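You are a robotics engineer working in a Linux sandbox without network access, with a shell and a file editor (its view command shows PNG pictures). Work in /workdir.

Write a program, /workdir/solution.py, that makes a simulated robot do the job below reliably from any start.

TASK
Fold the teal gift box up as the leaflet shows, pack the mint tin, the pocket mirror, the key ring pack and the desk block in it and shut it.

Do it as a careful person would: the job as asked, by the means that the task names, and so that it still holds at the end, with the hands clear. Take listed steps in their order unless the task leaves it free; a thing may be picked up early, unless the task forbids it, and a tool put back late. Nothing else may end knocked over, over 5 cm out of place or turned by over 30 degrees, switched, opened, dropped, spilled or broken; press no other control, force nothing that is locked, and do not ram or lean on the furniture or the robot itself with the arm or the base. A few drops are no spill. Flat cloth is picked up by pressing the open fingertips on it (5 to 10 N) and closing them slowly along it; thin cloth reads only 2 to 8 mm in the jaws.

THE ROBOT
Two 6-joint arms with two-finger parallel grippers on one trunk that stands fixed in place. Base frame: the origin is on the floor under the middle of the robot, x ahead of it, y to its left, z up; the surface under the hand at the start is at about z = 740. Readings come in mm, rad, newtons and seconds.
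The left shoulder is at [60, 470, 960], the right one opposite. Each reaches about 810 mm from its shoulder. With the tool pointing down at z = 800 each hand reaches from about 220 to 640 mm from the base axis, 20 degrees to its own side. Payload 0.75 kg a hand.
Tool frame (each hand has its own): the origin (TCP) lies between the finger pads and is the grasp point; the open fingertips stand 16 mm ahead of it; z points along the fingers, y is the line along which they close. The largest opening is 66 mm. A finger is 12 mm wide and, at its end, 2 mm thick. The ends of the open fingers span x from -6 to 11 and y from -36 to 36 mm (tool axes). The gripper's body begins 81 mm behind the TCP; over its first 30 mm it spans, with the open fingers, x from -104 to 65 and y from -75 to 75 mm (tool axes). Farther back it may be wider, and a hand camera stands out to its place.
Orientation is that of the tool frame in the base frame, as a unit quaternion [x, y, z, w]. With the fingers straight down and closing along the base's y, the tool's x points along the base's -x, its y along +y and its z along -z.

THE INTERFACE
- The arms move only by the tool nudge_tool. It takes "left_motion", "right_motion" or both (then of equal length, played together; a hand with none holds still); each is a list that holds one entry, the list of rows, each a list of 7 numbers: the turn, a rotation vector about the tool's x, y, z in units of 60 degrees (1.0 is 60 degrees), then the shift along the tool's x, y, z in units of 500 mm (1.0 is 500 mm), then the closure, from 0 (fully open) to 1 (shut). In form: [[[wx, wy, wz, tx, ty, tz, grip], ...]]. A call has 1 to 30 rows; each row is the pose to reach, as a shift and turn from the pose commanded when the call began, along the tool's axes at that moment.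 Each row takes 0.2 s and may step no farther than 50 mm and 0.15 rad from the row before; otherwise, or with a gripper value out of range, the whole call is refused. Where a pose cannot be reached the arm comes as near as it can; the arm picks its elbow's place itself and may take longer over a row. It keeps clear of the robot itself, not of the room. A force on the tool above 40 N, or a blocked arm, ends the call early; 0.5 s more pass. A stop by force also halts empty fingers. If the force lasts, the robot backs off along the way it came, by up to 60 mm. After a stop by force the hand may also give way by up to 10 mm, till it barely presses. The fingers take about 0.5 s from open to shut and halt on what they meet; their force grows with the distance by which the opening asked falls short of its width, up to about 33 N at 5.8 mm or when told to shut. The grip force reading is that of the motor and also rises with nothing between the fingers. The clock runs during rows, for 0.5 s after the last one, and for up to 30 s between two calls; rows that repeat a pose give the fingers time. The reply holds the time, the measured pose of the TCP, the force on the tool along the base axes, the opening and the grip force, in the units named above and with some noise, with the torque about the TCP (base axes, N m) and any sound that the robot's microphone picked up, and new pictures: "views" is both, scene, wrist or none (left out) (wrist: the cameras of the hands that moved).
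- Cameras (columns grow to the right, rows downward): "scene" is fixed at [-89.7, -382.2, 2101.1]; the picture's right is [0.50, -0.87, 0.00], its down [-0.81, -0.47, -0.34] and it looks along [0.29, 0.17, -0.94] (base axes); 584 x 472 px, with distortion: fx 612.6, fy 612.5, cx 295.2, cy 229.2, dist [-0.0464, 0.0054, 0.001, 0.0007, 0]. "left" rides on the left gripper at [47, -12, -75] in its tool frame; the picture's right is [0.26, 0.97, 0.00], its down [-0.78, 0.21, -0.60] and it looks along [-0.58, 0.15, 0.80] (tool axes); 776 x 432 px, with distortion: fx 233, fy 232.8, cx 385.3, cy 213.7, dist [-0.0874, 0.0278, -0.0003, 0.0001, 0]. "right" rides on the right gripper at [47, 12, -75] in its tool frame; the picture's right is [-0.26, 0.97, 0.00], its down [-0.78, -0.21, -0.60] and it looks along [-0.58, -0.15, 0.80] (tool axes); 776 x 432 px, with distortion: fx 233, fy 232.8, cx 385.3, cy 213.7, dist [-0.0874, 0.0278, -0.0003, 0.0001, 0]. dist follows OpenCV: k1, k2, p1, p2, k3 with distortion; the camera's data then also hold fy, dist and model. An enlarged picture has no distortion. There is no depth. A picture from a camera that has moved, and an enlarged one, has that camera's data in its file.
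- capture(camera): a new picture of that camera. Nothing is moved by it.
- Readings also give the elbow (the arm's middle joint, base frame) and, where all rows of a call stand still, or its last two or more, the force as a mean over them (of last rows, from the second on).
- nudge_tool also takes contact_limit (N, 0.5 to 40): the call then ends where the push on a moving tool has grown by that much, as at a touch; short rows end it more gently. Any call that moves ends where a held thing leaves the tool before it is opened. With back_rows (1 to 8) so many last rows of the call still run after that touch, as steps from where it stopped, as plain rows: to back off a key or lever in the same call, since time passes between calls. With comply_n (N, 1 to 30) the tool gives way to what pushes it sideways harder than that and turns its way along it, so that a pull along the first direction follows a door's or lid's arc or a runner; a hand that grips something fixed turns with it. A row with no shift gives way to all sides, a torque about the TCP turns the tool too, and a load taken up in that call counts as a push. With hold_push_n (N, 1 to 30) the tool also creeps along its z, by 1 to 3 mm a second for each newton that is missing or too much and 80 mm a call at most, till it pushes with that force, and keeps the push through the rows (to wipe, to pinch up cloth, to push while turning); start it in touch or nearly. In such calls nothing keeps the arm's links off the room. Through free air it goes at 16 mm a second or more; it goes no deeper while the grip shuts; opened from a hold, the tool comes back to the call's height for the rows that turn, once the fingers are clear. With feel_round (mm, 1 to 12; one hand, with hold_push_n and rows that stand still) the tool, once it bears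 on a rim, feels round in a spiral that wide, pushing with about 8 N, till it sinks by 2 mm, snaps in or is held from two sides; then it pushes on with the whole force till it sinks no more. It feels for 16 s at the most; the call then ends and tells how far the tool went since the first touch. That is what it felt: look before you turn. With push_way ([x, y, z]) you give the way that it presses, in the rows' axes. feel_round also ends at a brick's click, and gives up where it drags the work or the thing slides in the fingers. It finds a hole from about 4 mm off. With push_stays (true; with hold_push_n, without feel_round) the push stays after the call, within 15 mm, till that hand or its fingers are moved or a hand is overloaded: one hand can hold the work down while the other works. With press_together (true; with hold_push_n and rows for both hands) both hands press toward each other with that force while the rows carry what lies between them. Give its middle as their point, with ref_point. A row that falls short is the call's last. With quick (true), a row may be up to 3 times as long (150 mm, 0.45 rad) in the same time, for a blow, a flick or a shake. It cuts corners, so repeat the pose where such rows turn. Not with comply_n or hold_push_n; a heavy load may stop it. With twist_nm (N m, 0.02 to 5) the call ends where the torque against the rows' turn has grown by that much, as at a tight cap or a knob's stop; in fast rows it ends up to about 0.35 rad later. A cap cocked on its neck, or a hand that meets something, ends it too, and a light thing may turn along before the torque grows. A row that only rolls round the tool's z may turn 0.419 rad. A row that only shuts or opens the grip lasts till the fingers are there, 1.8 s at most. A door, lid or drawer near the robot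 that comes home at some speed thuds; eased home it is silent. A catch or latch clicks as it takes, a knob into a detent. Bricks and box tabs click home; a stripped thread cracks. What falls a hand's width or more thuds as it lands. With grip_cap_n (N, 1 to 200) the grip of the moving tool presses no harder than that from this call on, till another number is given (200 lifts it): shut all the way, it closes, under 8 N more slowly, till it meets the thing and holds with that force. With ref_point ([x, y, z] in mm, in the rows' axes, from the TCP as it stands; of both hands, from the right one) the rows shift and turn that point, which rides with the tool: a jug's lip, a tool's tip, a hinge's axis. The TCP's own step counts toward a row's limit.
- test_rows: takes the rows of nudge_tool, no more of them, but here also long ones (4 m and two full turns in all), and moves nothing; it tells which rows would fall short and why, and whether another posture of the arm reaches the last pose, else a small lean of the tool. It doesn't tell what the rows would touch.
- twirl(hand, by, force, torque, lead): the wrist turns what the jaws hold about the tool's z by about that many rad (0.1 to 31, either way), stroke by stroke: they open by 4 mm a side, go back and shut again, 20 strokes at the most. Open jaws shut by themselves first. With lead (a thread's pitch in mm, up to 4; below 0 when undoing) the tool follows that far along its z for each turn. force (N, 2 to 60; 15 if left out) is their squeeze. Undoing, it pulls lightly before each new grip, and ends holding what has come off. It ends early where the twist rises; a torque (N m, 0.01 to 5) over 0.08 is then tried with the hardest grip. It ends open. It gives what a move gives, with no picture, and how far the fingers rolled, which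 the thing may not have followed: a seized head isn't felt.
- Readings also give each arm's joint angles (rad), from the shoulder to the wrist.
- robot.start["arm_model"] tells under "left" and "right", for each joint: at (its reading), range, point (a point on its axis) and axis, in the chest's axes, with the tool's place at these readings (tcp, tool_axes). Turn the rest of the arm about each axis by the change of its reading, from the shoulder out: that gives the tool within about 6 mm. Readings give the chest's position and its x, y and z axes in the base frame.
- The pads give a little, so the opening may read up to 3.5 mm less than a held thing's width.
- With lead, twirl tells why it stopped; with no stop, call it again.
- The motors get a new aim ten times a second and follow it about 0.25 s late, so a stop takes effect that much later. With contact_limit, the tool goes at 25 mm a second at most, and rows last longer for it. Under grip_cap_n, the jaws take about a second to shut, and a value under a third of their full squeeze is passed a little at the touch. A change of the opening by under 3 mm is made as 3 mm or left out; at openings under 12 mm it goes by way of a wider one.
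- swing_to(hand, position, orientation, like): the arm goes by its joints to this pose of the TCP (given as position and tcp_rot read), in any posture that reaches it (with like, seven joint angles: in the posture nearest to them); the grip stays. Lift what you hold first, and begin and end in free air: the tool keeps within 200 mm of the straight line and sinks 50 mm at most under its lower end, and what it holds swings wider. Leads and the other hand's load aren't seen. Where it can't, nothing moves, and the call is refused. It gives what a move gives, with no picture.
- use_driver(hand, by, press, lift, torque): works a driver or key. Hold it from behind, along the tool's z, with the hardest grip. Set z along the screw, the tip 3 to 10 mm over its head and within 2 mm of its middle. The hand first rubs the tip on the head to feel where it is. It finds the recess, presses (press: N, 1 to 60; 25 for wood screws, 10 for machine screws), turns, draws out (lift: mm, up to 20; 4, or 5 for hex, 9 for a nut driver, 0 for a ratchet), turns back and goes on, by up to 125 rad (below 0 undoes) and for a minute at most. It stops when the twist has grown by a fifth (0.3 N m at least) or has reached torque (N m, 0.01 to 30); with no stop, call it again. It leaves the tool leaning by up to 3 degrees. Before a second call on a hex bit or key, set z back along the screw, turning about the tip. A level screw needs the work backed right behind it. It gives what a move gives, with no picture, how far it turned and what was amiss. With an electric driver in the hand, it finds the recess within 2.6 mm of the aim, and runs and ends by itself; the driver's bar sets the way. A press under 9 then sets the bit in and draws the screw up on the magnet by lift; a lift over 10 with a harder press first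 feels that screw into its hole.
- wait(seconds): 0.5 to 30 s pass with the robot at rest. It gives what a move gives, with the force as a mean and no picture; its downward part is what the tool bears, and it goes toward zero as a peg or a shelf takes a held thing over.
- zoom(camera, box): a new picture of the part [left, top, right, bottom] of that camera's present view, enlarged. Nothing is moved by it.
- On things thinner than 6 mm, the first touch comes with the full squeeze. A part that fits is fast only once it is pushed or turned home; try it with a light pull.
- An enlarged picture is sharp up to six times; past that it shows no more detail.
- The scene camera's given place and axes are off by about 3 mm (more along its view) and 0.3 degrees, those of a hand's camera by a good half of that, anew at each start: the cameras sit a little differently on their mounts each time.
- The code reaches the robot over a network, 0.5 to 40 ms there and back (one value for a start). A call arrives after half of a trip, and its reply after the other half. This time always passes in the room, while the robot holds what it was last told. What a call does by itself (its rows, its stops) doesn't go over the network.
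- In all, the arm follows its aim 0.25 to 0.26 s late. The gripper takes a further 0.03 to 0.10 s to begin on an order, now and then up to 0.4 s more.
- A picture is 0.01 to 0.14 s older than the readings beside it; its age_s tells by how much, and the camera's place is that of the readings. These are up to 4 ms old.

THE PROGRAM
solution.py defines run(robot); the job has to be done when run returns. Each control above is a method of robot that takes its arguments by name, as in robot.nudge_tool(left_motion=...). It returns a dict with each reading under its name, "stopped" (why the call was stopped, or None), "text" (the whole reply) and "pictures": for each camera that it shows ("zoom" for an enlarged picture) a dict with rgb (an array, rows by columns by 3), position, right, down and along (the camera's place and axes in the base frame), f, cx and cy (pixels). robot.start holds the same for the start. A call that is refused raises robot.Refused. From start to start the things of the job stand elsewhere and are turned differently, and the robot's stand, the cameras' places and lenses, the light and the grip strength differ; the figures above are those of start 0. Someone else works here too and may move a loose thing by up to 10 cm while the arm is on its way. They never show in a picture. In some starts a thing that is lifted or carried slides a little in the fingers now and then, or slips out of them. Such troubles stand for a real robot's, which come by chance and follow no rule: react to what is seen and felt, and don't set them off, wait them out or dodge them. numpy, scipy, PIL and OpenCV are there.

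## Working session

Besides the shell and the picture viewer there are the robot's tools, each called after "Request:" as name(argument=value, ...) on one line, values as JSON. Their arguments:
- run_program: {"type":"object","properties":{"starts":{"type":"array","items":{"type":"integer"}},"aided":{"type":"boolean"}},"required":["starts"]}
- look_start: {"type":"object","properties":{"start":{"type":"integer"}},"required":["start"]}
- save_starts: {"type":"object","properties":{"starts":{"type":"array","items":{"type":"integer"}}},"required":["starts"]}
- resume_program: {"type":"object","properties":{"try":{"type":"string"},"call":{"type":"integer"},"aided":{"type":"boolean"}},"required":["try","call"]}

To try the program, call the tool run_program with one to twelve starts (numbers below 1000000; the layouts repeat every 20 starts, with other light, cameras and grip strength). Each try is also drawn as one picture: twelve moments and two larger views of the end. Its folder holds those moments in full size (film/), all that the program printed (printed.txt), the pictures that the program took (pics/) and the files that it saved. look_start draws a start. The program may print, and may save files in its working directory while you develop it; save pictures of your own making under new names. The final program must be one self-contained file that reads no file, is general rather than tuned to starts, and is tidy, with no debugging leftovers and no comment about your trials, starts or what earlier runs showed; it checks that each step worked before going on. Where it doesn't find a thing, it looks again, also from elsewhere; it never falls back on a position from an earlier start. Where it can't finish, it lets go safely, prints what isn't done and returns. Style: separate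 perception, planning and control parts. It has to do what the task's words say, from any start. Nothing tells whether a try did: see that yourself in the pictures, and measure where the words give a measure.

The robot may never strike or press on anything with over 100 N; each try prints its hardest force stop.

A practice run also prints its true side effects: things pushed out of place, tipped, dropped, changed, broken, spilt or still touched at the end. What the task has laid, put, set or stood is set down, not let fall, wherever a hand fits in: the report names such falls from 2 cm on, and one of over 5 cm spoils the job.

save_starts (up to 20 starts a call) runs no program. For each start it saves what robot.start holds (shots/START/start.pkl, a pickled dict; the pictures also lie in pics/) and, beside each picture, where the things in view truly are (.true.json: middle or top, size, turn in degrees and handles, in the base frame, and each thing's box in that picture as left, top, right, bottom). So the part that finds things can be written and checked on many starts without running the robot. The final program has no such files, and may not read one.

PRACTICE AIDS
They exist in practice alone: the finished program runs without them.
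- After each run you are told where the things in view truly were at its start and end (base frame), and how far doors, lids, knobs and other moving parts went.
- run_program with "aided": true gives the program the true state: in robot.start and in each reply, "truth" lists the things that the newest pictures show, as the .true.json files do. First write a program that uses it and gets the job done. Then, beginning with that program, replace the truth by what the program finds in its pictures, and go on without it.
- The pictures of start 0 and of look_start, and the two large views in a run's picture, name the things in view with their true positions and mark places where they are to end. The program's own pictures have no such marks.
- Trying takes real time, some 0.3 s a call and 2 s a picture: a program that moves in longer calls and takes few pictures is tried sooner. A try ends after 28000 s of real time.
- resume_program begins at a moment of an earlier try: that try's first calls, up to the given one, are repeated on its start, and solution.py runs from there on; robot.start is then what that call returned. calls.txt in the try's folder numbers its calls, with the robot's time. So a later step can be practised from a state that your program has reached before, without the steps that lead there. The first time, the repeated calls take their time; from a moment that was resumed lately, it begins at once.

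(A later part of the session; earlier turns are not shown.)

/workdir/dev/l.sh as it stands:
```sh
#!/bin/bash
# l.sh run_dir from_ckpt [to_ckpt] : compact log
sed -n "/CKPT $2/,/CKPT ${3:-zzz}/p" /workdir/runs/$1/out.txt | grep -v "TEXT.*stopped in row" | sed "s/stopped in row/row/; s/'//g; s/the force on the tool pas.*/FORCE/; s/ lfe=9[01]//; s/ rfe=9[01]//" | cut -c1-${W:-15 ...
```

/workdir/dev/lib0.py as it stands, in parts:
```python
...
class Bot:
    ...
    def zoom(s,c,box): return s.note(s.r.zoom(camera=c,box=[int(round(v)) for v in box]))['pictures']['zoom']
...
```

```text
truly, parts that move: teal gift box right side turns from 90 (shut) to 0 (open) degrees: 0 at the start, 0 to 153.8 on the way, 89.6 at the end; teal gift box right front ear turns from 90 (shut) to 0 (open) degrees: -0 at the start, -55.7 to 144.4 on the way, 89.6 at the end; teal gift box front wall turns from 90 (shut) to 0 (open) degrees: -0 at the start, -0.7 to 90.6 on the way, 89.4 at the end; teal gift box wall top turns from 90 (shut) to 0 (open) degrees: -0 at the start, -1.4 to 91.3 on the way, 88.9 at the end; teal gift box inner wall turns from 90 (shut) to 0 (open) degrees: 0 at the start, 0 to 122.6 on the way, 90.3 at the end; teal gift box right back ear turns from 90 (shut) to 0 (open) degrees: 0 at the start, -29.8 to 159.8 on the way, 91.9 at the end; teal gift box back wall turns from 90 (shut) to 0 (open) degrees: -0 at the start, -0.6 to 90.6 on the way, 87.9 at the end; teal gift box left side turns from 90 (shut) to 0 (open) degrees: 0 at the start, 0 to 150.8 on the way, 89.7 at the end

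start 115: the program ran to its end; ended at 1794 s after 859 calls; force stops 3, the hardest at 46 N; side effects: none; picture: runs/072_start115/film.png
truly, at the start (base frame, mm): teal gift box middle [377.0, -240.0, 741.0], turned -164.0 degrees; mint tin middle [297.0, 126.0, 752.0], turned -86.0 degrees; teal gift box inside top [378.0, -241.0, 743.0], turned -164.0 degrees; pocket mirror middle [402.0, 48.0, 752.0], turned -69.0 degrees; key ring pack middle [399.0, 130.0, 752.0], turned -92.0 degrees; desk block middle [298.0, 46.0, 752.0], turned -93.0 degrees; teal gift box front wall middle [342.0, -118.0, 741.0], turned to -0.0 degrees (shut 90.0, open 0.0); order tray middle [349.0, 87.0, 744.0], turned -89.0 degrees; teal gift box wall top middle [334.0, -90.0, 741.0], turned to -0.0 degrees (shut 90.0, open 0.0); teal gift box inner wall middle [327.0, -64.0, 741.0], turned to 0.0 degrees (shut 90.0, open 0.0); teal gift box right front ear middle [225.0, -151.0, 741.0], turned to -0.0 degrees (shut 90.0, open 0.0); teal gift box left front ear middle [459.0, -83.0, 741.0], turned to -0.0 degrees (shut 90.0, open 0.0); teal gift box right side middle [261.0, -273.0, 741.0], turned to 0.0 degrees (shut 90.0, open 0.0); teal gift box left side middle [494.0, -206.0, 741.0], turned to 0.0 degrees (shut 90.0, open 0.0); teal gift box back wall middle [413.0, -361.0, 741.0], turned to -0.0 degrees (shut 90.0, open 0.0); teal gift box right back ear middle [296.0, -395.0, 741.0], turned to 0.0 degrees (shut 90.0, open 0.0)
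truly, at the end (base frame, mm): teal gift box inside top [327.0, -129.0, 743.0], turned -170.0 degrees; teal gift box back wall middle [345.0, -228.0, 767.0], turned to 88.0 degrees (shut 90.0, open 0.0); white printed t-shirt middle [436.0, 366.0, 764.0], its own corners (two of the hem, then the upper outer ends) [[429.0, 395.0, 741.0], [417.0, 373.0, 741.0], [459.0, 316.0, 741.0], [356.0, 382.0, 747.0]], the middle of its top edge [497.0, 366.0, 750.0], 23% lying open; teal gift box lid middle [328.0, -134.0, 788.0], turned to 94.0 degrees (shut 90.0, open 0.0); teal gift box right lid wing middle [238.0, -147.0, 768.0], turned to 92.2 degrees (shut 90.0, open 0.0); teal gift box right side middle [232.0, -144.0, 767.0], turned to 89.6 degrees (shut 90.0, open 0.0); teal gift box left lid wing middle [417.0, -115.0, 768.0], turned to 95.3 degrees (shut 90.0, open 0.0); teal gift box left side middle [422.0, -110.0, 767.0], turned to 89.6 degrees (shut 90.0, open 0.0); order tray middle [350.0, 87.0, 744.0], turned -89.0 degrees; teal gift box wall top middle [310.0, -30.0, 791.0], turned to 91.6 degrees (shut 90.0, open 0.0); teal gift box lid flap middle [311.0, -38.0, 764.0], turned to 85.8 degrees (shut 90.0, open 0.0); teal gift box inner wall middle [311.0, -34.0, 767.0], turned to 87.6 degrees (shut 90.0, open 0.0); teal gift box front wall middle [309.0, -27.0, 767.0], turned to 89.4 degrees (shut 90.0, open 0.0); gift box leaflet middle [672.0, -339.0, 873.0], turned -77.0 degrees
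truly, parts that move: teal gift box front wall turns from 90 (shut) to 0 (open) degrees: -0 at the start, -0.1 to 90.6 on the way, 89.4 at the end; teal gift box wall top turns from 90 (shut) to 0 (open) degrees: -0 at the start, -0.2 to 94.1 on the way, 91.6 at the end; teal gift box inner wall turns from 90 (shut) to 0 (open) degrees: 0 at the start, 0 to 123.7 on the way, 87.6 at the end; teal gift box right front ear turns from 90 (shut) to 0 (open) degrees: -0 at the start, -26.6 to 143.3 on the way, 89.6 at the end; teal gift box left front ear turns from 90 (shut) to 0 (open) degrees: -0 at the start, -65.9 to 135.7 on the way, 89.6 at the end; teal gift box right side turns from 90 (shut) to 0 (open) degrees: 0 at the start, 0 to 145.7 on the way, 89.6 at the end; teal gift box left side turns from 90 (shut) to 0 (open) degrees: 0 at the start, 0 to 156.9 on the way, 89.6 at the end; teal gift box back wall turns from 90 (shut) to 0 (open) degrees: -0 at the start, -2.7 to 90.6 on the way, 88 at the end

start 116: the program ran to its end; ended at 1648 s after 769 calls; force stops 0; side effects: none; picture: runs/072_start116/film.png
truly, at the start (base frame, mm): teal gift box middle [347.0, -155.0, 741.0], turned 168.0 degrees; mint tin middle [359.0, 266.0, 752.0], turned -170.0 degrees; teal gift box inside top [347.0, -157.0, 743.0], turned 168.0 degrees; pocket mirror middle [292.0, 153.0, 752.0], turned -153.0 degrees; key ring pack middle [373.0, 165.0, 752.0], turned -176.0 degrees; desk block middle [280.0, 256.0, 752.0], turned -177.0 degrees; order tray middle [326.0, 209.0, 744.0], turned -173.0 degrees; teal gift box front wall middle [374.0, -31.0, 741.0], turned to -0.0 degrees (shut 90.0, open 0.0); teal gift box wall top middle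 [379.0, -3.0, 741.0], turned to -0.0 degrees (shut 90.0, open 0.0); teal gift box inner wall middle [385.0, 24.0, 741.0], turned to 0.0 degrees (shut 90.0, open 0.0); teal gift box right front ear middle [255.0, -5.0, 741.0], turned to -0.0 degrees (shut 90.0, open 0.0); teal gift box right side middle [228.0, -129.0, 741.0], turned to 0.0 degrees (shut 90.0, open 0.0); white printed t-shirt middle [436.0, 466.0, 764.0], its own corners (two of the hem, then the upper outer ends) [[429.0, 495.0, 741.0], [417.0, 473.0, 741.0], [459.0, 416.0, 741.0], [356.0, 482.0, 747.0]], the middle of its top edge [497.0, 466.0, 750.0], 23% lying open; teal gift box left front ear middle [493.0, -56.0, 741.0], turned to -0.0 degrees (shut 90.0, open 0.0); teal gift box left side middle [466.0, -180.0, 741.0], turned to 0.0 degrees (shut 90.0, open 0.0); teal gift box back wall middle [320.0, -279.0, 741.0], turned to -0.0 degrees (shut 90.0, open 0.0)
truly, at the end (base frame, mm): teal gift box middle [332.0, -122.0, 741.0], turned -170.0 degrees; teal gift box inside top [332.0, -124.0, 743.0], turned -170.0 degrees; teal gift box right back ear middle [281.0, -230.0, 767.0], turned to 92.7 degrees (shut 90.0, open 0.0); teal gift box back wall middle [350.0, -223.0, 767.0], turned to 87.9 degrees (shut 90.0, open 0.0); order tray middle [323.0, 208.0, 744.0], turned -173.0 degrees; teal gift box lid middle [333.0, -129.0, 788.0], turned to 94.0 degrees (shut 90.0, open 0.0); white printed t-shirt middle [436.0, 466.0, 764.0], its own corners (two of the hem, then the upper outer ends) [[429.0, 495.0, 741.0], [417.0, 473.0, 741.0], [459.0, 416.0, 741.0], [356.0, 482.0, 747.0]], the middle of its top edge [497.0, 466.0, 750.0], 23% lying open; teal gift box right lid wing middle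 [243.0, -142.0, 768.0], turned to 93.3 degrees (shut 90.0, open 0.0); teal gift box right side middle [237.0, -139.0, 767.0], turned to 89.7 degrees (shut 90.0, open 0.0); teal gift box left lid wing middle [421.0, -110.0, 768.0], turned to 96.3 degrees (shut 90.0, open 0.0); teal gift box left side middle [427.0, -105.0, 767.0], turned to 89.6 degrees (shut 90.0, open 0.0); teal gift box wall top middle [314.0, -25.0, 791.0], turned to 90.6 degrees (shut 90.0, open 0.0); teal gift box right front ear middle [248.0, -37.0, 767.0], turned to 89.6 degrees (shut 90.0, open 0.0); teal gift box lid flap middle [315.0, -33.0, 764.0], turned to 85.8 degrees (shut 90.0, open 0.0); teal gift box inner wall middle [315.0, -29.0, 767.0], turned to 88.6 degrees (shut 90.0, open 0.0); teal gift box front wall middle [313.0, -22.0, 767.0], turned to 89.4 degrees (shut 90.0, open 0.0)
truly, parts that move: teal gift box front wall turns from 90 (shut) to 0 (open) degrees: -0 at the start, -0.1 to 90.8 on the way, 89.4 at the end; teal gift box wall top turns from 90 (shut) to 0 (open) degrees: -0 at the start, -0.1 to 92.9 on the way, 90.6 at the end; teal gift box inner wall turns from 90 (shut) to 0 (open) degrees: 0 at the start, 0 to 123.2 on the way, 88.6 at the end; teal gift box right front ear turns from 90 (shut) to 0 (open) degrees: -0 at the start, -39.5 to 143.6 on the way, 89.6 at the end; teal gift box right side turns from 90 (shut) to 0 (open) degrees: 0 at the start, 0 to 149.4 on the way, 89.7 at the end; teal gift box left front ear turns from 90 (shut) to 0 (open) degrees: -0 at the start, -62.8 to 137.6 on the way, 89.6 at the end; teal gift box left side turns from 90 (shut) to 0 (open) degrees: 0 at the start, 0 to 156 on the way, 89.6 at the end; teal gift box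 back wall turns from 90 (shut) to 0 (open) degrees: -0 at the start, -1 to 90.6 on the way, 87.9 at the end

start 118: the program ran to its end; ended at 1647 s after 774 calls; force stops 1, the hardest at 40 N; side effects: none; picture: runs/072_start118/film.png
truly, at the start (base frame, mm): teal gift box middle [305.0, -254.0, 741.0], turned 178.0 degrees; mint tin middle [349.0, 107.0, 752.0], turned -11.0 degrees; teal gift box inside top [305.0, -256.0, 743.0], turned 178.0 degrees; pocket mirror middle [451.0, 190.0, 752.0], turned 6.0 degrees; key ring pack middle [371.0, 207.0, 752.0], turned -17.0 degrees; desk block middle [426.0, 89.0, 752.0], turned -18.0 degrees; teal gift box left side middle [426.0, -258.0, 741.0], turned to 0.0 degrees (shut 90.0, open 0.0); order tray middle [400.0, 148.0, 744.0], turned -14.0 degrees; teal gift box left back ear middle [422.0, -384.0, 741.0], turned to 0.0 degrees (shut 90.0, open 0.0); gift box leaflet middle [665.0, -243.0, 873.0], turned -75.0 degrees; teal gift box left front ear middle [431.0, -131.0, 741.0], turned to -0.0 degrees (shut 90.0, open 0.0); teal gift box back wall middle [301.0, -381.0, 741.0], turned to -0.0 degrees (shut 90.0, open 0.0); teal gift box inner wall middle [311.0, -71.0, 741.0], turned to 0.0 degrees (shut 90.0, open 0.0); teal gift box front wall middle [309.0, -128.0, 741.0], turned to -0.0 degrees (shut 90.0, open 0.0); teal gift box wall top middle [310.0, -99.0, 741.0], turned to -0.0 degrees (shut 90.0, open 0.0); teal gift box left lid wing middle [408.0, -510.0, 741.0], turned to 0.0 degrees (shut 90.0, open 0.0)
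truly, at the end (base frame, mm): teal gift box inside top [332.0, -125.0, 743.0], turned -170.0 degrees; teal gift box right back ear middle [280.0, -230.0, 767.0], turned to 93.2 degrees (shut 90.0, open 0.0); teal gift box back wall middle [349.0, -224.0, 767.0], turned to 88.0 degrees (shut 90.0, open 0.0); white printed t-shirt middle [436.0, 415.0, 764.0], its own corners (two of the hem, then the upper outer ends) [[429.0, 445.0, 741.0], [417.0, 423.0, 741.0], [460.0, 366.0, 741.0], [356.0, 431.0, 747.0]], the middle of its top edge [497.0, 416.0, 750.0], 23% lying open; teal gift box lid middle [332.0, -130.0, 788.0], turned to 93.9 degrees (shut 90.0, open 0.0); teal gift box right lid wing middle [242.0, -143.0, 768.0], turned to 90.9 degrees (shut 90.0, open 0.0); teal gift box right side middle [236.0, -140.0, 767.0], turned to 89.7 degrees (shut 90.0, open 0.0); order tray middle [390.0, 147.0, 744.0], turned -12.0 degrees; teal gift box left lid wing middle [421.0, -112.0, 768.0], turned to 94.9 degrees (shut 90.0, open 0.0); teal gift box left side middle [427.0, -107.0, 767.0], turned to 89.7 degrees (shut 90.0, open 0.0); teal gift box wall top middle [315.0, -26.0, 791.0], turned to 92.3 degrees (shut 90.0, open 0.0); teal gift box right front ear middle [248.0, -38.0, 767.0], turned to 89.6 degrees (shut 90.0, open 0.0); teal gift box lid flap middle [316.0, -34.0, 764.0], turned to 85.9 degrees (shut 90.0, open 0.0); teal gift box inner wall middle [315.0, -30.0, 767.0], turned to 86.9 degrees (shut 90.0, open 0.0); teal gift box front wall middle [314.0, -23.0, 767.0], turned to 89.4 degrees (shut 90.0, open 0.0); gift box leaflet middle [666.0, -243.0, 873.0], turned -75.0 degrees
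truly, parts that move: teal gift box left side turns from 90 (shut) to 0 (open) degrees: 0 at the start, 0 to 157.4 on the way, 89.7 at the end; teal gift box left back ear turns from 90 (shut) to 0 (open) degrees: 0 at the start, -66.9 to 162.5 on the way, 93 at the end; teal gift box left front ear turns from 90 (shut) to 0 (open) degrees: -0 at the start, -66.9 to 137 on the way, 89.6 at the end; teal gift box back wall turns from 90 (shut) to 0 (open) degrees: -0 at the start, -0.7 to 90.7 on the way, 88 at the end; teal gift box inner wall turns from 90 (shut) to 0 (open) degrees: 0 at the start, 0 to 126 on the way, 86.9 at the end; teal gift box front wall turns from 90 (shut) to 0 (open) degrees: -0 at the start, -0.1 to 91.1 on the way, 89.4 at the end; teal gift box wall top turns from 90 (shut) to 0 (open) degrees: -0 at the start, -0.2 to 95 on the way, 92.3 at the end; teal gift box left lid wing turns from 90 (shut) to 0 (open) degrees: 0 at the start, 0 to 160.2 on the way, 94.9 at the end

start 119: the program ran to its end; ended at 1586 s after 735 calls; force stops 0; side effects: none; picture: runs/072_start119/film.png
truly, at the start (base frame, mm): teal gift box middle [384.0, -186.0, 741.0], turned -168.0 degrees; mint tin middle [298.0, 210.0, 752.0], turned -87.0 degrees; teal gift box inside top [384.0, -188.0, 743.0], turned -168.0 degrees; pocket mirror middle [402.0, 130.0, 752.0], turned -70.0 degrees; key ring pack middle [400.0, 212.0, 752.0], turned -93.0 degrees; desk block middle [298.0, 130.0, 752.0], turned -94.0 degrees; teal gift box front wall middle [358.0, -62.0, 741.0], turned to -0.0 degrees (shut 90.0, open 0.0); teal gift box wall top middle [352.0, -34.0, 741.0], turned to -0.0 degrees (shut 90.0, open 0.0); teal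 gift box right front ear middle [239.0, -86.0, 741.0], turned to -0.0 degrees (shut 90.0, open 0.0); teal gift box right side middle [264.0, -211.0, 741.0], turned to 0.0 degrees (shut 90.0, open 0.0); teal gift box inner wall middle [347.0, -7.0, 741.0], turned to 0.0 degrees (shut 90.0, open 0.0); teal gift box left front ear middle [477.0, -37.0, 741.0], turned to -0.0 degrees (shut 90.0, open 0.0); teal gift box left side middle [503.0, -161.0, 741.0], turned to 0.0 degrees (shut 90.0, open 0.0); teal gift box back wall middle [409.0, -310.0, 741.0], turned to -0.0 degrees (shut 90.0, open 0.0); order tray middle [350.0, 170.0, 744.0], turned -90.0 degrees; teal gift box right back ear middle [290.0, -334.0, 741.0], turned to 0.0 degrees (shut 90.0, open 0.0)
truly, at the end (base frame, mm): teal gift box middle [328.0, -135.0, 741.0], turned -170.0 degrees; teal gift box inside top [328.0, -137.0, 743.0], turned -170.0 degrees; teal gift box back wall middle [346.0, -236.0, 767.0], turned to 88.4 degrees (shut 90.0, open 0.0); teal gift box lid middle [329.0, -141.0, 788.0], turned to 93.6 degrees (shut 90.0, open 0.0); teal gift box right lid wing middle [238.0, -155.0, 768.0], turned to 90.7 degrees (shut 90.0, open 0.0); teal gift box right side middle [233.0, -152.0, 767.0], turned to 89.7 degrees (shut 90.0, open 0.0); white printed t-shirt middle [436.0, 465.0, 764.0], its own corners (two of the hem, then the upper outer ends) [[429.0, 495.0, 741.0], [417.0, 473.0, 741.0], [460.0, 416.0, 741.0], [356.0, 481.0, 747.0]], the middle of its top edge [497.0, 466.0, 750.0], 23% lying open; order tray middle [350.0, 170.0, 744.0], turned -90.0 degrees; teal gift box left lid wing middle [418.0, -123.0, 768.0], turned to 92.4 degrees (shut 90.0, open 0.0); teal gift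 box left side middle [423.0, -118.0, 767.0], turned to 89.5 degrees (shut 90.0, open 0.0); teal gift box wall top middle [311.0, -38.0, 791.0], turned to 91.2 degrees (shut 90.0, open 0.0); teal gift box right front ear middle [244.0, -50.0, 767.0], turned to 89.6 degrees (shut 90.0, open 0.0); teal gift box lid flap middle [312.0, -46.0, 764.0], turned to 86.3 degrees (shut 90.0, open 0.0); teal gift box inner wall middle [311.0, -42.0, 767.0], turned to 88.0 degrees (shut 90.0, open 0.0); teal gift box front wall middle [310.0, -35.0, 767.0], turned to 89.4 degrees (shut 90.0, open 0.0); gift box leaflet middle [650.0, -184.0, 873.0], turned -86.0 degrees
truly, parts that move: teal gift box front wall turns from 90 (shut) to 0 (open) degrees: -0 at the start, -0.1 to 91.1 on the way, 89.4 at the end; teal gift box wall top turns from 90 (shut) to 0 (open) degrees: -0 at the start, -0.1 to 93.7 on the way, 91.2 at the end; teal gift box right front ear turns from 90 (shut) to 0 (open) degrees: -0 at the start, -29 to 136.7 on the way, 89.6 at the end; teal gift box right side turns from 90 (shut) to 0 (open) degrees: 0 at the start, 0 to 147 on the way, 89.7 at the end; teal gift box inner wall turns from 90 (shut) to 0 (open) degrees: 0 at the start, 0 to 123.8 on the way, 88 at the end; teal gift box left front ear turns from 90 (shut) to 0 (open) degrees: -0 at the start, -46.9 to 134.5 on the way, 89.6 at the end; teal gift box left side turns from 90 (shut) to 0 (open) degrees: 0 at the start, 0 to 151.4 on the way, 89.5 at the end; teal gift box back wall turns from 90 (shut) to 0 (open) degrees: -0 at the start, -0.8 to 90.7 on the way, 88.4 at the end
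```

```bash
cd /workdir; W=170 dev/l.sh 072_start122 crease_lid_flaps | head -60; for d in runs/072_start*; do tail -2 $d/out.txt | head -1 | cut -c1-60; done | sort | uniq -c
```

```text
CKPT crease_lid_flaps call 609 t 1234 wall 2985 cpu 83
t1239 c612 r [403 -144 179] e[2.4 0.8 0.4] z-0.5 [73, 327] 
t1256 c619 l [331 -124 190] e[1.4 -0.1 0.5] z0.6 [249, 168] 
t1267 c627 r [332 -123 190] e[2.1 1.3 0.9] z0.7 [133, 181] rbe=75
t1282 c634 r [333 -123 190] e[3.2 1.3 0.4] z-0.2 [96, 195] rbe=91
t1287 c637 r [332 -123 190] e[1.4 1.5 0.3] z-1.3 [72, 191] lbe=70
t1302 c644 r [332 -122 190] e[2.2 2.4 0.5] z-1.2 [73, 192] lbe=87
t1317 c651 r [331 -122 190] e[1.3 2.2 0.7] z-1.6 [75, 187] lbe=95
t1321 c654 r [330 -124 190] e[0.5 0.1 0.8] z-0.7 [98, 285] 
  STOP c659 [raise_back, lift_lid] the lid has sunk back
t1350 c666 l [332 -123 190] e[0.6 -0.5 0.2] z0.5 [275, 228] bw=9 l=-1
t1365 c674 r [334 -123 190] e[3.2 1.0 0.3] z-1.2 [99, 210] rbe=91
t1370 c677 r [331 -122 191] e[-0.2 1.7 0.7] z-1.8 [41, 194] lbe=95
t1374 c680 r [332 -122 191] e[0.7 1.4 0.6] z-0.8 [120, 270] 
  STOP c685 [raise_back, lift_lid] the lid has sunk back
t1402 c692 l [331 -122 191] e[0.6 -0.2 0.8] z0.5 [273, 259] bw=12 l=-3
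t1416 c700 r [333 -121 191] e[2.5 1.3 0.9] z-0.2 [120, 194] rbe=91
t1420 c703 r [332 -120 191] e[1.4 2.2 0.9] z0.0 [40, 200] lbe=95
t1424 c706 r [332 -119 191] e[1.7 2.8 1.1] z0.4 [153, 274] 
  STOP c711 [raise_back, lift_lid] the lid has sunk back
t1451 c718 l [330 -122 191] e[0.3 -0.2 0.5] z0.3 [275, 233] bw=13 l=-3
t1465 c726 r [333 -120 191] e[3.4 1.6 0.5] z0.1 [96, 202] rbe=91
t1470 c729 r [332 -120 191] e[2.1 2.2 0.7] z0.1 [41, 231] lbe=95
t1475 c732 r [331 -120 191] e[0.8 1.7 0.9] z-0.5 [136, 265] 
  STOP c737 [raise_back, lift_lid] the lid has sunk back
t1504 c744 l [331 -122 191] e[1.0 -0.5 0.7] z0.4 [278, 258] bw=13 l=-2
t1517 c752 r [333 -120 191] e[2.9 1.4 0.5] z0.0 [97, 206] rbe=91
t1522 c755 r [331 -120 191] e[1.1 2.1 0.6] z0.0 [41, 212] lbe=95
t1527 c758 r [331 -119 191] e[1.0 2.5 1.1] z-0.4 [149, 295] 
  STOP c763 [raise_back, lift_lid] the lid has sunk back
t1554 c770 l [331 -121 191] e[0.8 -0.4 0.4] z0.7 [269, 255] bw=12 l=-1
t1572 c778 r [334 -120 191] e[3.6 0.7 0.6] z-0.8 [101, 201] rbe=91
t1578 c781 r [332 -118 191] e[1.8 2.7 0.7] z0.0 [41, 222] lbe=95
t1582 c784 r [331 -118 191] e[1.0 2.7 1.0] z-0.5 [143, 302] 
  STOP c789 [raise_back, lift_lid] the lid has sunk back
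t1610 c796 l [331 -121 191] e[1.3 0.0 0.1] z0.8 [276, 273] bw=12 l=-1
t1626 c804 r [334 -120 191] e[3.2 1.3 0.7] z-0.6 [97, 212] rbe=90
t1630 c807 r [332 -118 191] e[1.6 2.6 0.8] z0.1 [39, 239] lbe=95
t1635 c810 r [331 -119 191] e[0.4 1.8 0.9] z-0.4 [141, 272] 
  STOP c815 [raise_back, lift_lid] the lid has sunk back
t1662 c822 l [331 -121 191] e[0.7 -0.3 0.2] z0.8 [273, 258] bw=13 l=-1
t1678 c830 r [333 -119 191] e[3.4 1.0 0.2] z-0.5 [94, 198] rbe=91
t1683 c833 r [331 -118 191] e[1.2 1.9 0.5] z-0.0 [42, 205] lbe=95
t1688 c836 r [331 -118 191] e[0.7 1.9 0.5] z-0.2 [151, 298] 
  STOP c841 [raise_back, lift_lid] the lid has sunk back
FAILED the back wall does not come up
end wall 4274
     11 DONE
      1 FAILED the back wall does not come up
```

```bash
cd /workdir; sed -n 260,480p src/40_planning.py
```

```text
        return fingertip(point, self.rotation, 0, push, rows=rows)

    def push(self):
        return [self.step(self.start, rows=3)] + [
            self.step(angle, force=np.interp(angle, [80, self.end], [0, 3]), rows=2)
            for angle in np.linspace(self.start, self.end, 7)[1:]]

    def leave(self):
        return [self.step(angle, rows=2) for angle in (130, 105, 80)] + [self.step(75, 70)]


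class Press:
    """Steps that press down on a point with the closed fingers."""

    def __init__(self, origin, rotation, force):
        self.origin, self.rotation, self.force = origin, rotation, force

    def above(self, height=85, press=0.0, rows=1):
        return fingertip(self.origin + height * UP, self.rotation, 0, -press * UP, rows=rows)

    def press(self, brace=np.zeros(3), rows=1):
        return fingertip(self.origin, self.rotation, push=brace - self.force * UP, rows=rows)

    def leave(self):
        return [self.above(4, rows=4), self.above()]


def hold_from_behind(box):
    back = box.direction(Y)
    return Press(box.point(30, 45, CARD + 2.5), tool_axes(np.cross(back, UP), back, 25), 24)


def hold_from_front(box):
    point = box.point(15, -35, CARD + 2)
    toward = (SHOULDERS['left'] - point) * [1, 1, 0]
    return Press(point, tool_axes(box.direction(-Y), toward, 23), 24)


def press_ridge(box, aside, force, rows=3, height=0.0):
    """The closed fingers press on top of the doubled front wall, a little against their lean."""
    toward = box.direction(unit([-0.55, 1, 0]))
    return fingertip(box.point(-83, aside - 98.5, 55 - force / 12 + height),
                     tool_axes(box.direction([1, 0.5, 0]), toward, 21), 0,
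                     -force * (UP + 0.1 * toward), rows=rows)


class FrontWall:
    """Steps that raise the front wall and roll the inner wall over the ears.

    The outer finger holds the front wall and the inner fingertip guides the
    inner wall. Their places are given as (out from the crease, up from the table).
    """
    LEAN, GRIP = 38.0, 38.0

    def __init__(self, box, along=0.0):
        crease, self.outward = box.crease('front wall')
        self.origin = crease - CARD / 2 * UP + along * box.direction(X)
        self.rest = box.angles['front wall']

    def step(self, outer, lean, width, push=(0, 0), opening=None, rows=1):
        rotation = tool_axes(self.outward, self.outward, lean)
        point = self.origin + outer[0] * self.outward + outer[1] * UP
        return fingertip(point, rotation, width if opening is None else opening,
                         push[0] * self.outward + push[1] * UP, width / 2, rows)

    def under(self, angle, rows=1):
        """The outer fingertip under the wall at this angle, with the push that it takes."""
        force = 0.13 * max(angle - max(self.rest, springback(angle)), 0)
        return self.step((self.GRIP * cos(angle) + 1.5, self.GRIP * sin(angle) + 1), self.LEAN,
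                         MAX_OPENING, (-force * sin(angle), force * cos(angle)), rows=rows)

    def entry(self, distance):
        """The outer fingertip just outside the wall, drawn back along the tool."""
        start = (66, 1) if self.rest < 20 else (52 * cos(self.rest - 15), 52 * sin(self.rest - 15))
        return self.step((start[0] + distance * sin(self.LEAN), start[1] + distance * cos(self.LEAN)),
                         self.LEAN, MAX_OPENING)

    def scoop(self):
        if self.rest >= 20:
            return [self.under(self.rest, rows=3)]
        return [self.step((68, 1), self.LEAN, MAX_OPENING, (0, -4), rows=2),
                self.step((50, 1), self.LEAN, MAX_OPENING, (-3, -2), rows=4),
                self.step((45, 6), self.LEAN, MAX_OPENING, (-3, 2), rows=3)]

    def raise_wall(self):
        angles = (20, 35, 50, 65, 77, 86)
        return [self.under(angle, rows=4) for angle in angles if angle > self.rest]

    def lower_wall(self):
        self.rest = springback(86)
        return [self.under(angle, rows=2) for angle in (75, 60, 45)] + [self.entry(0), self.entry(70)]

    def bend_in(self):
        """The inner finger rises over the inner wall's edge and lays that wall level,
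        while the outer one slides down the front wall."""
        return [self.step((3, 42), 50, MAX_OPENING, (-4, 0), rows=4),
                self.step((3, 33), 48, 60, (-5, -2), rows=4),
                self.step((3, 20), 43, 57, (-6, -5), rows=5),
                self.step((2, 20), 42, 57, (-9, 0), rows=2)]

    def roll_over(self):
        """Close on both walls equally far from their ridge, so that neither fingertip has to slide."""
        steps, outer = [], np.array([1.5, 20])
        for spread in (80, 68, 56, 44, 32, 20):
            top = np.interp(spread, [20, 90], [30, 12])
            hinge = np.array([-6.4 * sin(top), 51.6 + 6.4 * cos(top)])
            span = outer - hinge + [37 * sin(spread) + 1.4 * cos(spread), 37 * cos(spread) - 1.4 * sin(spread)]
            steps.append(self.step(outer, -heading(span), norm(span), (-9, 0), rows=4))
        return steps

    def squeeze(self, height, press=0.0):
        return [self.step((1.5, height), 0, 9.4, (0, -press), 0, rows=4)] * 2

    def leave(self, height):
        """Open so wide that the walls are free even if they spring apart."""
        return [self.step((1.5, height), 0, 9.4, opening=0, rows=4),
                self.step((36, 24), 0, MAX_OPENING, rows=5), self.overhead()]

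    def overhead(self):
        return self.step((36, 110), 0, MAX_OPENING)

    def backstop(self, distance=0.0, away=0.0, force=0.0):
        """The closed fingers stand before the finished wall, so that the box cannot slide."""
        outer = 4 + away + distance * sin(self.LEAN), 40 + distance * cos(self.LEAN)
        return self.step(outer, self.LEAN, 0, (-force, 0))

    def tucking(self, place, force=0.0):
        return self.step(place, 28, 0, (-force, 0), rows=3)

    def tuck(self, depth):
        """The side of the closed fingers pushes the edge of the lid's flap in over the wall.

        On a level path the flap bears the lid up against the other hand, which keeps the box from sliding.
        """
        return [self.tucking((26, 46)), self.tucking((26, 68)), self.tucking((4, 66), 1),
                self.tucking((-depth, 63), 3), self.tucking((-depth, 63), 3)]

    def guide_down(self, depth):
        return [self.tucking((2 - depth, 62), 3), self.tucking((-9.5, 62), 2)]

    def back_to_wall(self):
        return [self.tucking((14, 68)), self.tucking((14, 42)), self.backstop()]


class LidLift:
    """Steps that take the lid by its flap and crease it and the back wall a little."""

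    def __init__(self, box, sign):
        self.box = box
        self.flap = Carry(box, 'lid flap', box.frame, sign)
        self.held = inv(box.panel_frames()['lid flap']) @ self.flap.grasp

    def at(self, total):
        frames = self.box.panel_frames(**{'back wall': 0.44 * total, 'lid': 0.56 * total})
        return Step(frames['lid flap'] @ self.held, rows=2)

    def up(self):
        return [self.at(total) for total in (3, 8, 15, 22, 30, 37, 44, 50, 56)
                if total > self.box.lid_angle]

    def down(self):
        steps = [self.at(total) for total in (48, 40, 32, 25)]
        return steps + [Step(steps[-1].tool, 40, rows=3), Step(self.flap.over(steps[-1].tool))]


class LidSweep:
    """Steps that push the lid up and over with one fingertip behind it.

    Each row of the course gives the lid's angle to the table, the back wall's
    share of it, the tip's distance from the lid's crease, the lean and the force.
    """

    def __init__(self, box, sign, course):
        self.box, self.sign, self.course = box, sign, np.transpose(course)
        self.back, self.first = box.direction(Y), box.lid_angle

    def at(self, total, off=0.0, force=None, rows=1):
        wall, along, lean, push = (np.interp(total, self.course[0], column) for column in self.course[1:])
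        panel = PANELS['lid']
        frame = self.box.panel_frames(**{'back wall': wall, 'lid': total - wall})['lid']
        edge = apply(frame, panel.crease + panel.width * Y - CARD / 2 * UP)
        slope = max(total, 111 - lean) if along > panel.width / 2 else total
        normal = cos(slope) * UP - sin(slope) * self.back
        down = -cos(slope) * self.back - sin(slope) * UP
        point = edge + (panel.width - along) * down - (off + 2) * normal
        point[2] = max(point[2], TABLE + 5)
        return fingertip(point, tool_axes(self.sign * self.back, self.back, lean), 0,
                         (push if force is None else force) * normal, rows=rows)

    def enter(self):
        return [self.at(self.first, 22, 0), self.at(self.first, 8, 0, rows=2)]

    def sweep(self, start, end, off=0.0, stride=4.0):
        count = max(math.ceil(abs(end - start) / stride), 1)
        return [self.at(total, off) for total in np.linspace(start, end, count + 1)[1:]]


def raising_sweep(box, sign):
    return LidSweep(box, sign, [(box.lid_angle, box.angles['back wall'], 160, 45, 0),
                                (40, 18, 160, 45, 0.4), (98, 54, 160, 33, 1.4)])


def shutting_sweep(box, sign):
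    """The wings clear the ears only if the back wall leads, so the tip starts close to it."""
    wall, lid = box.angles['back wall'], box.angles['lid']
    course = [(153, 91, 46, 34, 6), (163, 91, 115, 26, 3), (180, 91, 115, 20, 3)]
    if box.lid_angle < 145:
        upright = np.clip(98 + lid, box.lid_angle + 2, 149)
        course = [(box.lid_angle, wall, 28, 52, 1), (upright, 90, 34, 46, 5)] + course
    return LidSweep(box, sign, course)


class BackWallPush:
    """Steps that slide the closed fingers in under the raised lid and push the back wall up.

    The gripper's body lifts the lid out of the way until the fingertip meets the wall.
    """
    LEAN, RADIUS = 50.0, 41.0

    def __init__(self, box, sign):
        self.origin, self.back = box.crease('back wall')
```

```bash
cd /workdir; awk -F'[ c]' '$2>=654 && $2<=686' runs/072_start122/trace.txt | grep "lift_lid" | cut -c1-110; echo; for d in runs/070_start* runs/072_start*; do echo "$(basename $d) $(grep -o ' lf=[0-9]*[^ ]*' $d/out.txt | tail -1) sunk=$(grep -c 'sunk back' $d/out.txt) $(grep 'raise_back/lift_lid' $d/trace.txt | sed -n 1,3p | sed 's/.*lift_lid r//' | tr -d '\n')"; done | cut -c1-190; sed -n 480,510p src/40_planning.py
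```

```text
c655 raise_back/lift_lid r e[-7.0 1.2 -3.2] F[-1 1 5] w2.0 s20
c656 raise_back/lift_lid r e[-1.7 -4.1 -1.1] F[-5 -5 1] w2.0 s20
c658 raise_back/lift_lid r e[0.5 -2.3 -1.8] F[-0 0 -1] w40.0 s0
c678 lift_lid/travel r e[0.7 -2.0 2.1] F[-1 1 -2] w44.0 s0
c681 raise_back/lift_lid r e[-2.7 -0.6 -1.2] F[1 1 2] w2.0 s21
c682 raise_back/lift_lid r e[-0.3 -4.3 1.3] F[-2 -4 2] w2.0 s21
c684 raise_back/lift_lid r e[-0.4 -0.5 1.0] F[0 0 -3] w40.0 s0

070_start24  lf=69(87!) sunk=0  e[-1.5 2.4 -4.3] F[2 -2 1] w2.0 s21 e[-2.0 -1.0 -2.9] F[-4 -4 0] w2.1 s20 e[-0.9 1.8 -1.2] F[-1 -0 -2] w40.1 s0
070_start26  lf=68(87!) sunk=0  e[-1.5 1.8 -3.2] F[1 -0 4] w2.0 s20 e[0.2 -2.9 -2.0] F[-4 -4 -0] w2.0 s21 e[-1.2 0.6 -0.6] F[-1 0 -1] w40.0 s0
070_start27  lf=75(87!) sunk=0  e[-0.4 2.4 -1.7] F[2 -2 6] w2.0 s21 e[0.4 -1.6 0.1] F[-1 -4 0] w2.0 s21 e[-0.7 1.9 0.0] F[1 0 -2] w40.0 s0
070_start29  lf=65(87!) sunk=1  e[-4.2 -0.0 -2.9] F[-1 -0 3] w2.1 s20 e[0.4 -5.2 -0.4] F[-5 -5 2] w2.1 s20 e[-0.3 -0.6 2.0] F[-1 -0 -3] w40.2 s0
070_start30  lf=70(87!) sunk=0  e[-2.7 1.8 -2.0] F[1 0 3] w2.0 s21 e[-1.4 -3.1 -1.4] F[-2 -4 -0] w2.0 s21 e[0.1 1.1 0.0] F[-0 -1 -2] w40.1 s0
070_start32  lf=69(87!) sunk=0  e[0.3 2.2 -3.8] F[1 1 3] w2.1 s21 e[0.9 -1.6 -1.3] F[-2 -3 1] w2.1 s20 e[-1.2 1.2 -0.3] F[-0 -0 -2] w39.9 s0
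070_start33  lf=78(87!) sunk=1  e[-1.3 2.2 -4.5] F[-1 2 4] w2.2 s18 e[0.2 -4.3 -1.2] F[-3 -4 0] w2.2 s17 e[-0.4 -1.9 -2.2] F[0 0 -2] w40.2 s0
070_start37  lf=68(87!) sunk=0  e[-4.0 2.5 -3.8] F[-0 -2 5] w2.2 s20 e[0.3 -4.3 -1.7] F[-2 -4 1] w2.2 s20 e[-1.8 -0.1 -1.0] F[-0 -0 -3] w40.1 s0
070_start40  lf=70(87!) sunk=0  e[-2.7 1.8 -3.6] F[0 -1 4] w2.0 s20 e[-1.2 -2.4 -3.5] F[-5 -5 1] w2.0 s21 e[-0.3 0.3 -1.2] F[-1 1 -1] w40.0 s0
070_start41  lf=71(86!) sunk=0  e[-0.9 1.3 0.2] F[4 -1 7] w2.1 s19 e[0.1 -2.0 -2.4] F[-4 -4 -0] w2.1 s18 e[-1.4 0.3 1.1] F[0 -0 -2] w40.2 s0
070_start43  lf=72(87!) sunk=0  e[-0.8 2.3 -2.3] F[1 -1 6] w1.9 s20 e[-1.7 -2.0 -2.9] F[-4 -5 -0] w1.9 s20 e[0.1 -0.1 -0.2] F[0 -0 -2] w40.0 s0
070_start56  lf=71(87!) sunk=0  e[-3.6 2.3 -3.4] F[1 -2 1] w2.2 s21 e[-2.8 -0.4 -2.4] F[-5 -4 -0] w2.2 s20 e[-0.5 0.8 -0.1] F[0 -1 -2] w40.0 s0
072_start102  lf=65(86!) sunk=1  e[-2.7 1.1 -0.9] F[1 -2 8] w2.0 s24 e[-1.3 -4.0 -0.7] F[-2 -4 0] w2.0 s24 e[-0.2 0.4 -1.6] F[0 -1 -2] w40.0 s0
072_start108  lf=76(86!) sunk=0  e[-2.0 1.4 -1.8] F[1 -2 3] w1.9 s20 e[-1.0 -3.2 -2.4] F[-1 -4 -1] w1.9 s20 e[-2.3 1.9 -0.2] F[0 1 -3] w40.0 s0
072_start113  lf=75(86!) sunk=0  e[-1.2 3.2 -1.8] F[0 -1 8] w2.1 s20 e[0.7 -3.7 -1.9] F[-2 -4 1] w2.1 s20 e[-1.3 1.3 -1.7] F[-0 -0 -2] w40.2 s0
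072_start114  lf=69(86!) sunk=0  e[-3.8 0.8 -0.7] F[1 -2 0] w2.2 s20 e[-1.1 -5.6 -1.7] F[-3 -5 1] w2.2 s20 e[-1.5 -0.3 2.2] F[-0 0 -1] w40.0 s0
072_start115  lf=73(86!) sunk=0  e[-0.9 -0.3 -3.1] F[-1 -2 1] w1.9 s24 e[-1.6 -2.7 -2.5] F[-4 -3 -0] w1.9 s24 e[-3.3 -1.1 -0.9] F[-0 0 -2] w39.7 s0
072_start116  lf=71(86!) sunk=0  e[-2.2 0.4 -3.2] F[0 -2 0] w2.1 s20 e[-1.8 -3.5 -0.7] F[-4 -4 0] w2.1 s20 e[-0.5 0.2 0.7] F[0 -1 -1] w40.1 s0
072_start118  lf=69(86!) sunk=0  e[-1.5 1.0 -2.1] F[3 -2 0] w2.1 s17 e[-0.6 -2.9 -1.8] F[-2 -4 0] w2.1 s17 e[-1.5 2.5 -0.9] F[-1 -0 -2] w40.0 s0
072_start119  lf=72(86!) sunk=0  e[-2.4 2.0 -4.1] F[0 -1 3] w2.0 s20 e[-0.2 -2.3 -2.4] F[-2 -4 -0] w2.0 s20 e[0.6 1.7 -0.8] F[0 -0 -2] w40.1 s0
072_start122  lf=71 sunk=8  e[-7.0 1.2 -3.2] F[-1 1 5] w2.0 s20 e[-1.7 -4.1 -1.1] F[-5 -5 1] w2.0 s20 e[0.5 -2.3 -1.8] F[-0 0 -1] w40.0 s0
072_start128  lf=66(86!) sunk=1  e[-1.7 2.1 -0.9] F[1 -3 2] w2.0 s17 e[0.1 -4.9 -0.5] F[-6 -6 1] w2.0 s17 e[-0.5 -1.5 0.7] F[0 -0 -3] w40.2 s0
072_start24  lf=70(86!) sunk=0  e[-2.4 1.6 -1.3] F[-0 1 3] w2.0 s21 e[-2.7 -2.1 -3.6] F[-4 -4 0] w2.0 s21 e[0.3 2.1 -0.3] F[-1 -1 -2] w40.1 s0
072_start30  lf=69(86!) sunk=0  e[-4.2 2.1 -4.4] F[0 -2 3] w2.0 s20 e[-1.0 -1.9 -2.9] F[-5 -4 0] w2.0 s21 e[0.9 1.3 0.5] F[1 0 -2] w40.1 s0
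        self.origin, self.back = box.crease('back wall')
        self.rotation = tool_axes(sign * self.back, self.back, self.LEAN)

    def step(self, out, up, push=(0, 0, 0), rows=1):
        return fingertip(self.origin + out * self.back + up * UP, self.rotation, 0, push, rows=rows)

    def under(self, angle, force, rows):
        normal = cos(angle) * UP - sin(angle) * self.back
        return self.step(self.RADIUS * cos(angle) + 3 * sin(angle), self.RADIUS * sin(angle) - 3 * cos(angle),
                         force * normal, rows)

    def entry(self, height):
        return self.step(225, height)

    def push(self):
        return [self.entry(15), self.step(120, 14, rows=5), self.step(60, 12, -2 * self.back, rows=6)] + [
            self.under(angle, 0.06 * angle, 3) for angle in (20, 35, 50, 65, 78, 90)]

    def ease_off(self):
        return [self.under(angle, 0, 2) for angle in (75, 55, 35)]


def away_from_lid(box, tool):
    """A pose straight behind the given one that is clear of the lid."""
    crease, back = box.crease('back wall')
    return shifted(tool, 8 * UP + max(235 - (tool[:3, 3] - crease) @ back, 0) * back)


class Transfer:
    """Steps that take an item across its narrow way and set it down in its slot in the box.
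```

```bash
cd /workdir; ls runs/072_start122/film; sed -n '655,660p' runs/072_start122/calls.txt; for d in runs/070_start* runs/072_start*; do grep -A1 "sunk back" $d/out.txt | grep "bw=" | head -2 | sed "s|^|$(basename $d) |"; done | cut -c1-120
```

```text
00_0s.png
01_59s.png
02_94s.png
03_159s.png
04_269s.png
05_418s.png
06_581s.png
07_799s.png
08_999s.png
09_1233s.png
10_1443s.png
11_1711s.png
655 1326.4 s nudge_tool
656 1330.6 s nudge_tool
657 1336.1 s wait
658 1339.9 s nudge_tool
659 1340.2 s zoom
660 1342.6 s swing_to
070_start29 t1340 c692 l [329 -129 191] e[-1.6 -3.4 0.1] z3.0 [263, 285] iw=92(88!) bw=15(9!) l=-3(2!)
070_start33 t1388 c702 l [328 -121 190] e[0.1 -2.9 -1.1] z0.6 [245, 343] bw=12 l=0
072_start102 t1497 c774 l [329 -126 190] e[1.0 -0.4 0.5] z2.7 [252, 234] wt=88(93!) iw=92(86!) bw=9 l=2
072_start122 t1350 c666 l [332 -123 190] e[0.6 -0.5 0.2] z0.5 [275, 228] bw=9 l=-1
072_start122 t1402 c692 l [331 -122 191] e[0.6 -0.2 0.8] z0.5 [273, 259] bw=12 l=-3
072_start128 t1565 c787 l [332 -124 190] e[-0.6 0.3 -0.7] z-0.8 [251, 228] iw=92(88!) bw=12 l=-1(1!)
```

View /workdir/runs/072_start122/film/10_1443s.png

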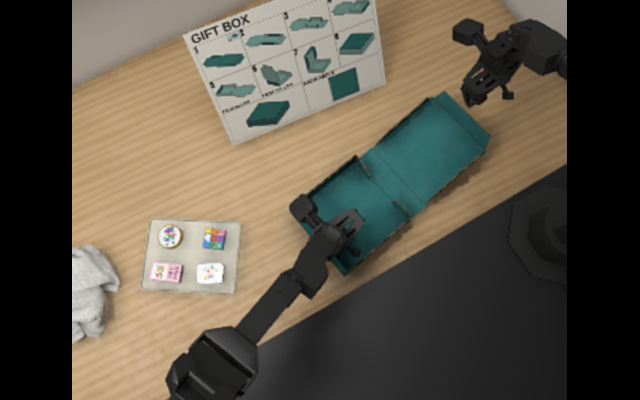

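```bash
cd /workdir; sed -n '706,712p' runs/072_start122/calls.txt; for d in runs/070_start* runs/072_start*; do sed -n '/CKPT crease_lid/,/CKPT raise_back/p' $d/out.txt | grep "bw=" | tail -1 | grep -o "bw=.*" | tr '\n' ';'; done; echo; python3 - <<'E'
from PIL import Image
import glob
fs=sorted(glob.glob('/workdir/runs/072_start122/pics/*zoom.png'),key=lambda f:int(f.split('/')[-1].split('_')[0]))
print([f.split('/')[-1] for f in fs[-42:-28]])
E
```

```text
706 1424.5 s zoom
707 1428.8 s nudge_tool
708 1432.1 s nudge_tool
709 1437.7 s wait
710 1441.0 s nudge_tool
711 1441.2 s zoom
712 1443.5 s swing_to
bw=42 l=19;bw=37 l=21(16!);bw=37 l=10;bw=44(38!) l=-0(6!);bw=41(38!) l=9;bw=37 l=14;bw=37 l=10(5!) lf=74(61!);bw=35 l=7;bw=41 l=17;bw=38 l=17;bw=41 l=21;bw=40 l=24;bw=36 l=3 lf=67(61!);bw=40 l=20;bw=36 l=10(7!) lf=77(70!);bw=38 l=8;bw=42 l=18;bw=39 l=15;bw=40 l=19;bw=40 l=17;bw=13 l=-1;bw=34(38!) l=9(4!);bw=41 l=23;bw=43(39!) l=14;
['685_zoom.png', '692_zoom.png', '695_zoom.png', '703_zoom.png', '710_zoom.png', '713_zoom.png', '718_zoom.png', '725_zoom.png', '733_zoom.png', '737_zoom.png', '740_zoom.png', '745_zoom.png', '752_zoom.png', '760_zoom.png']
```

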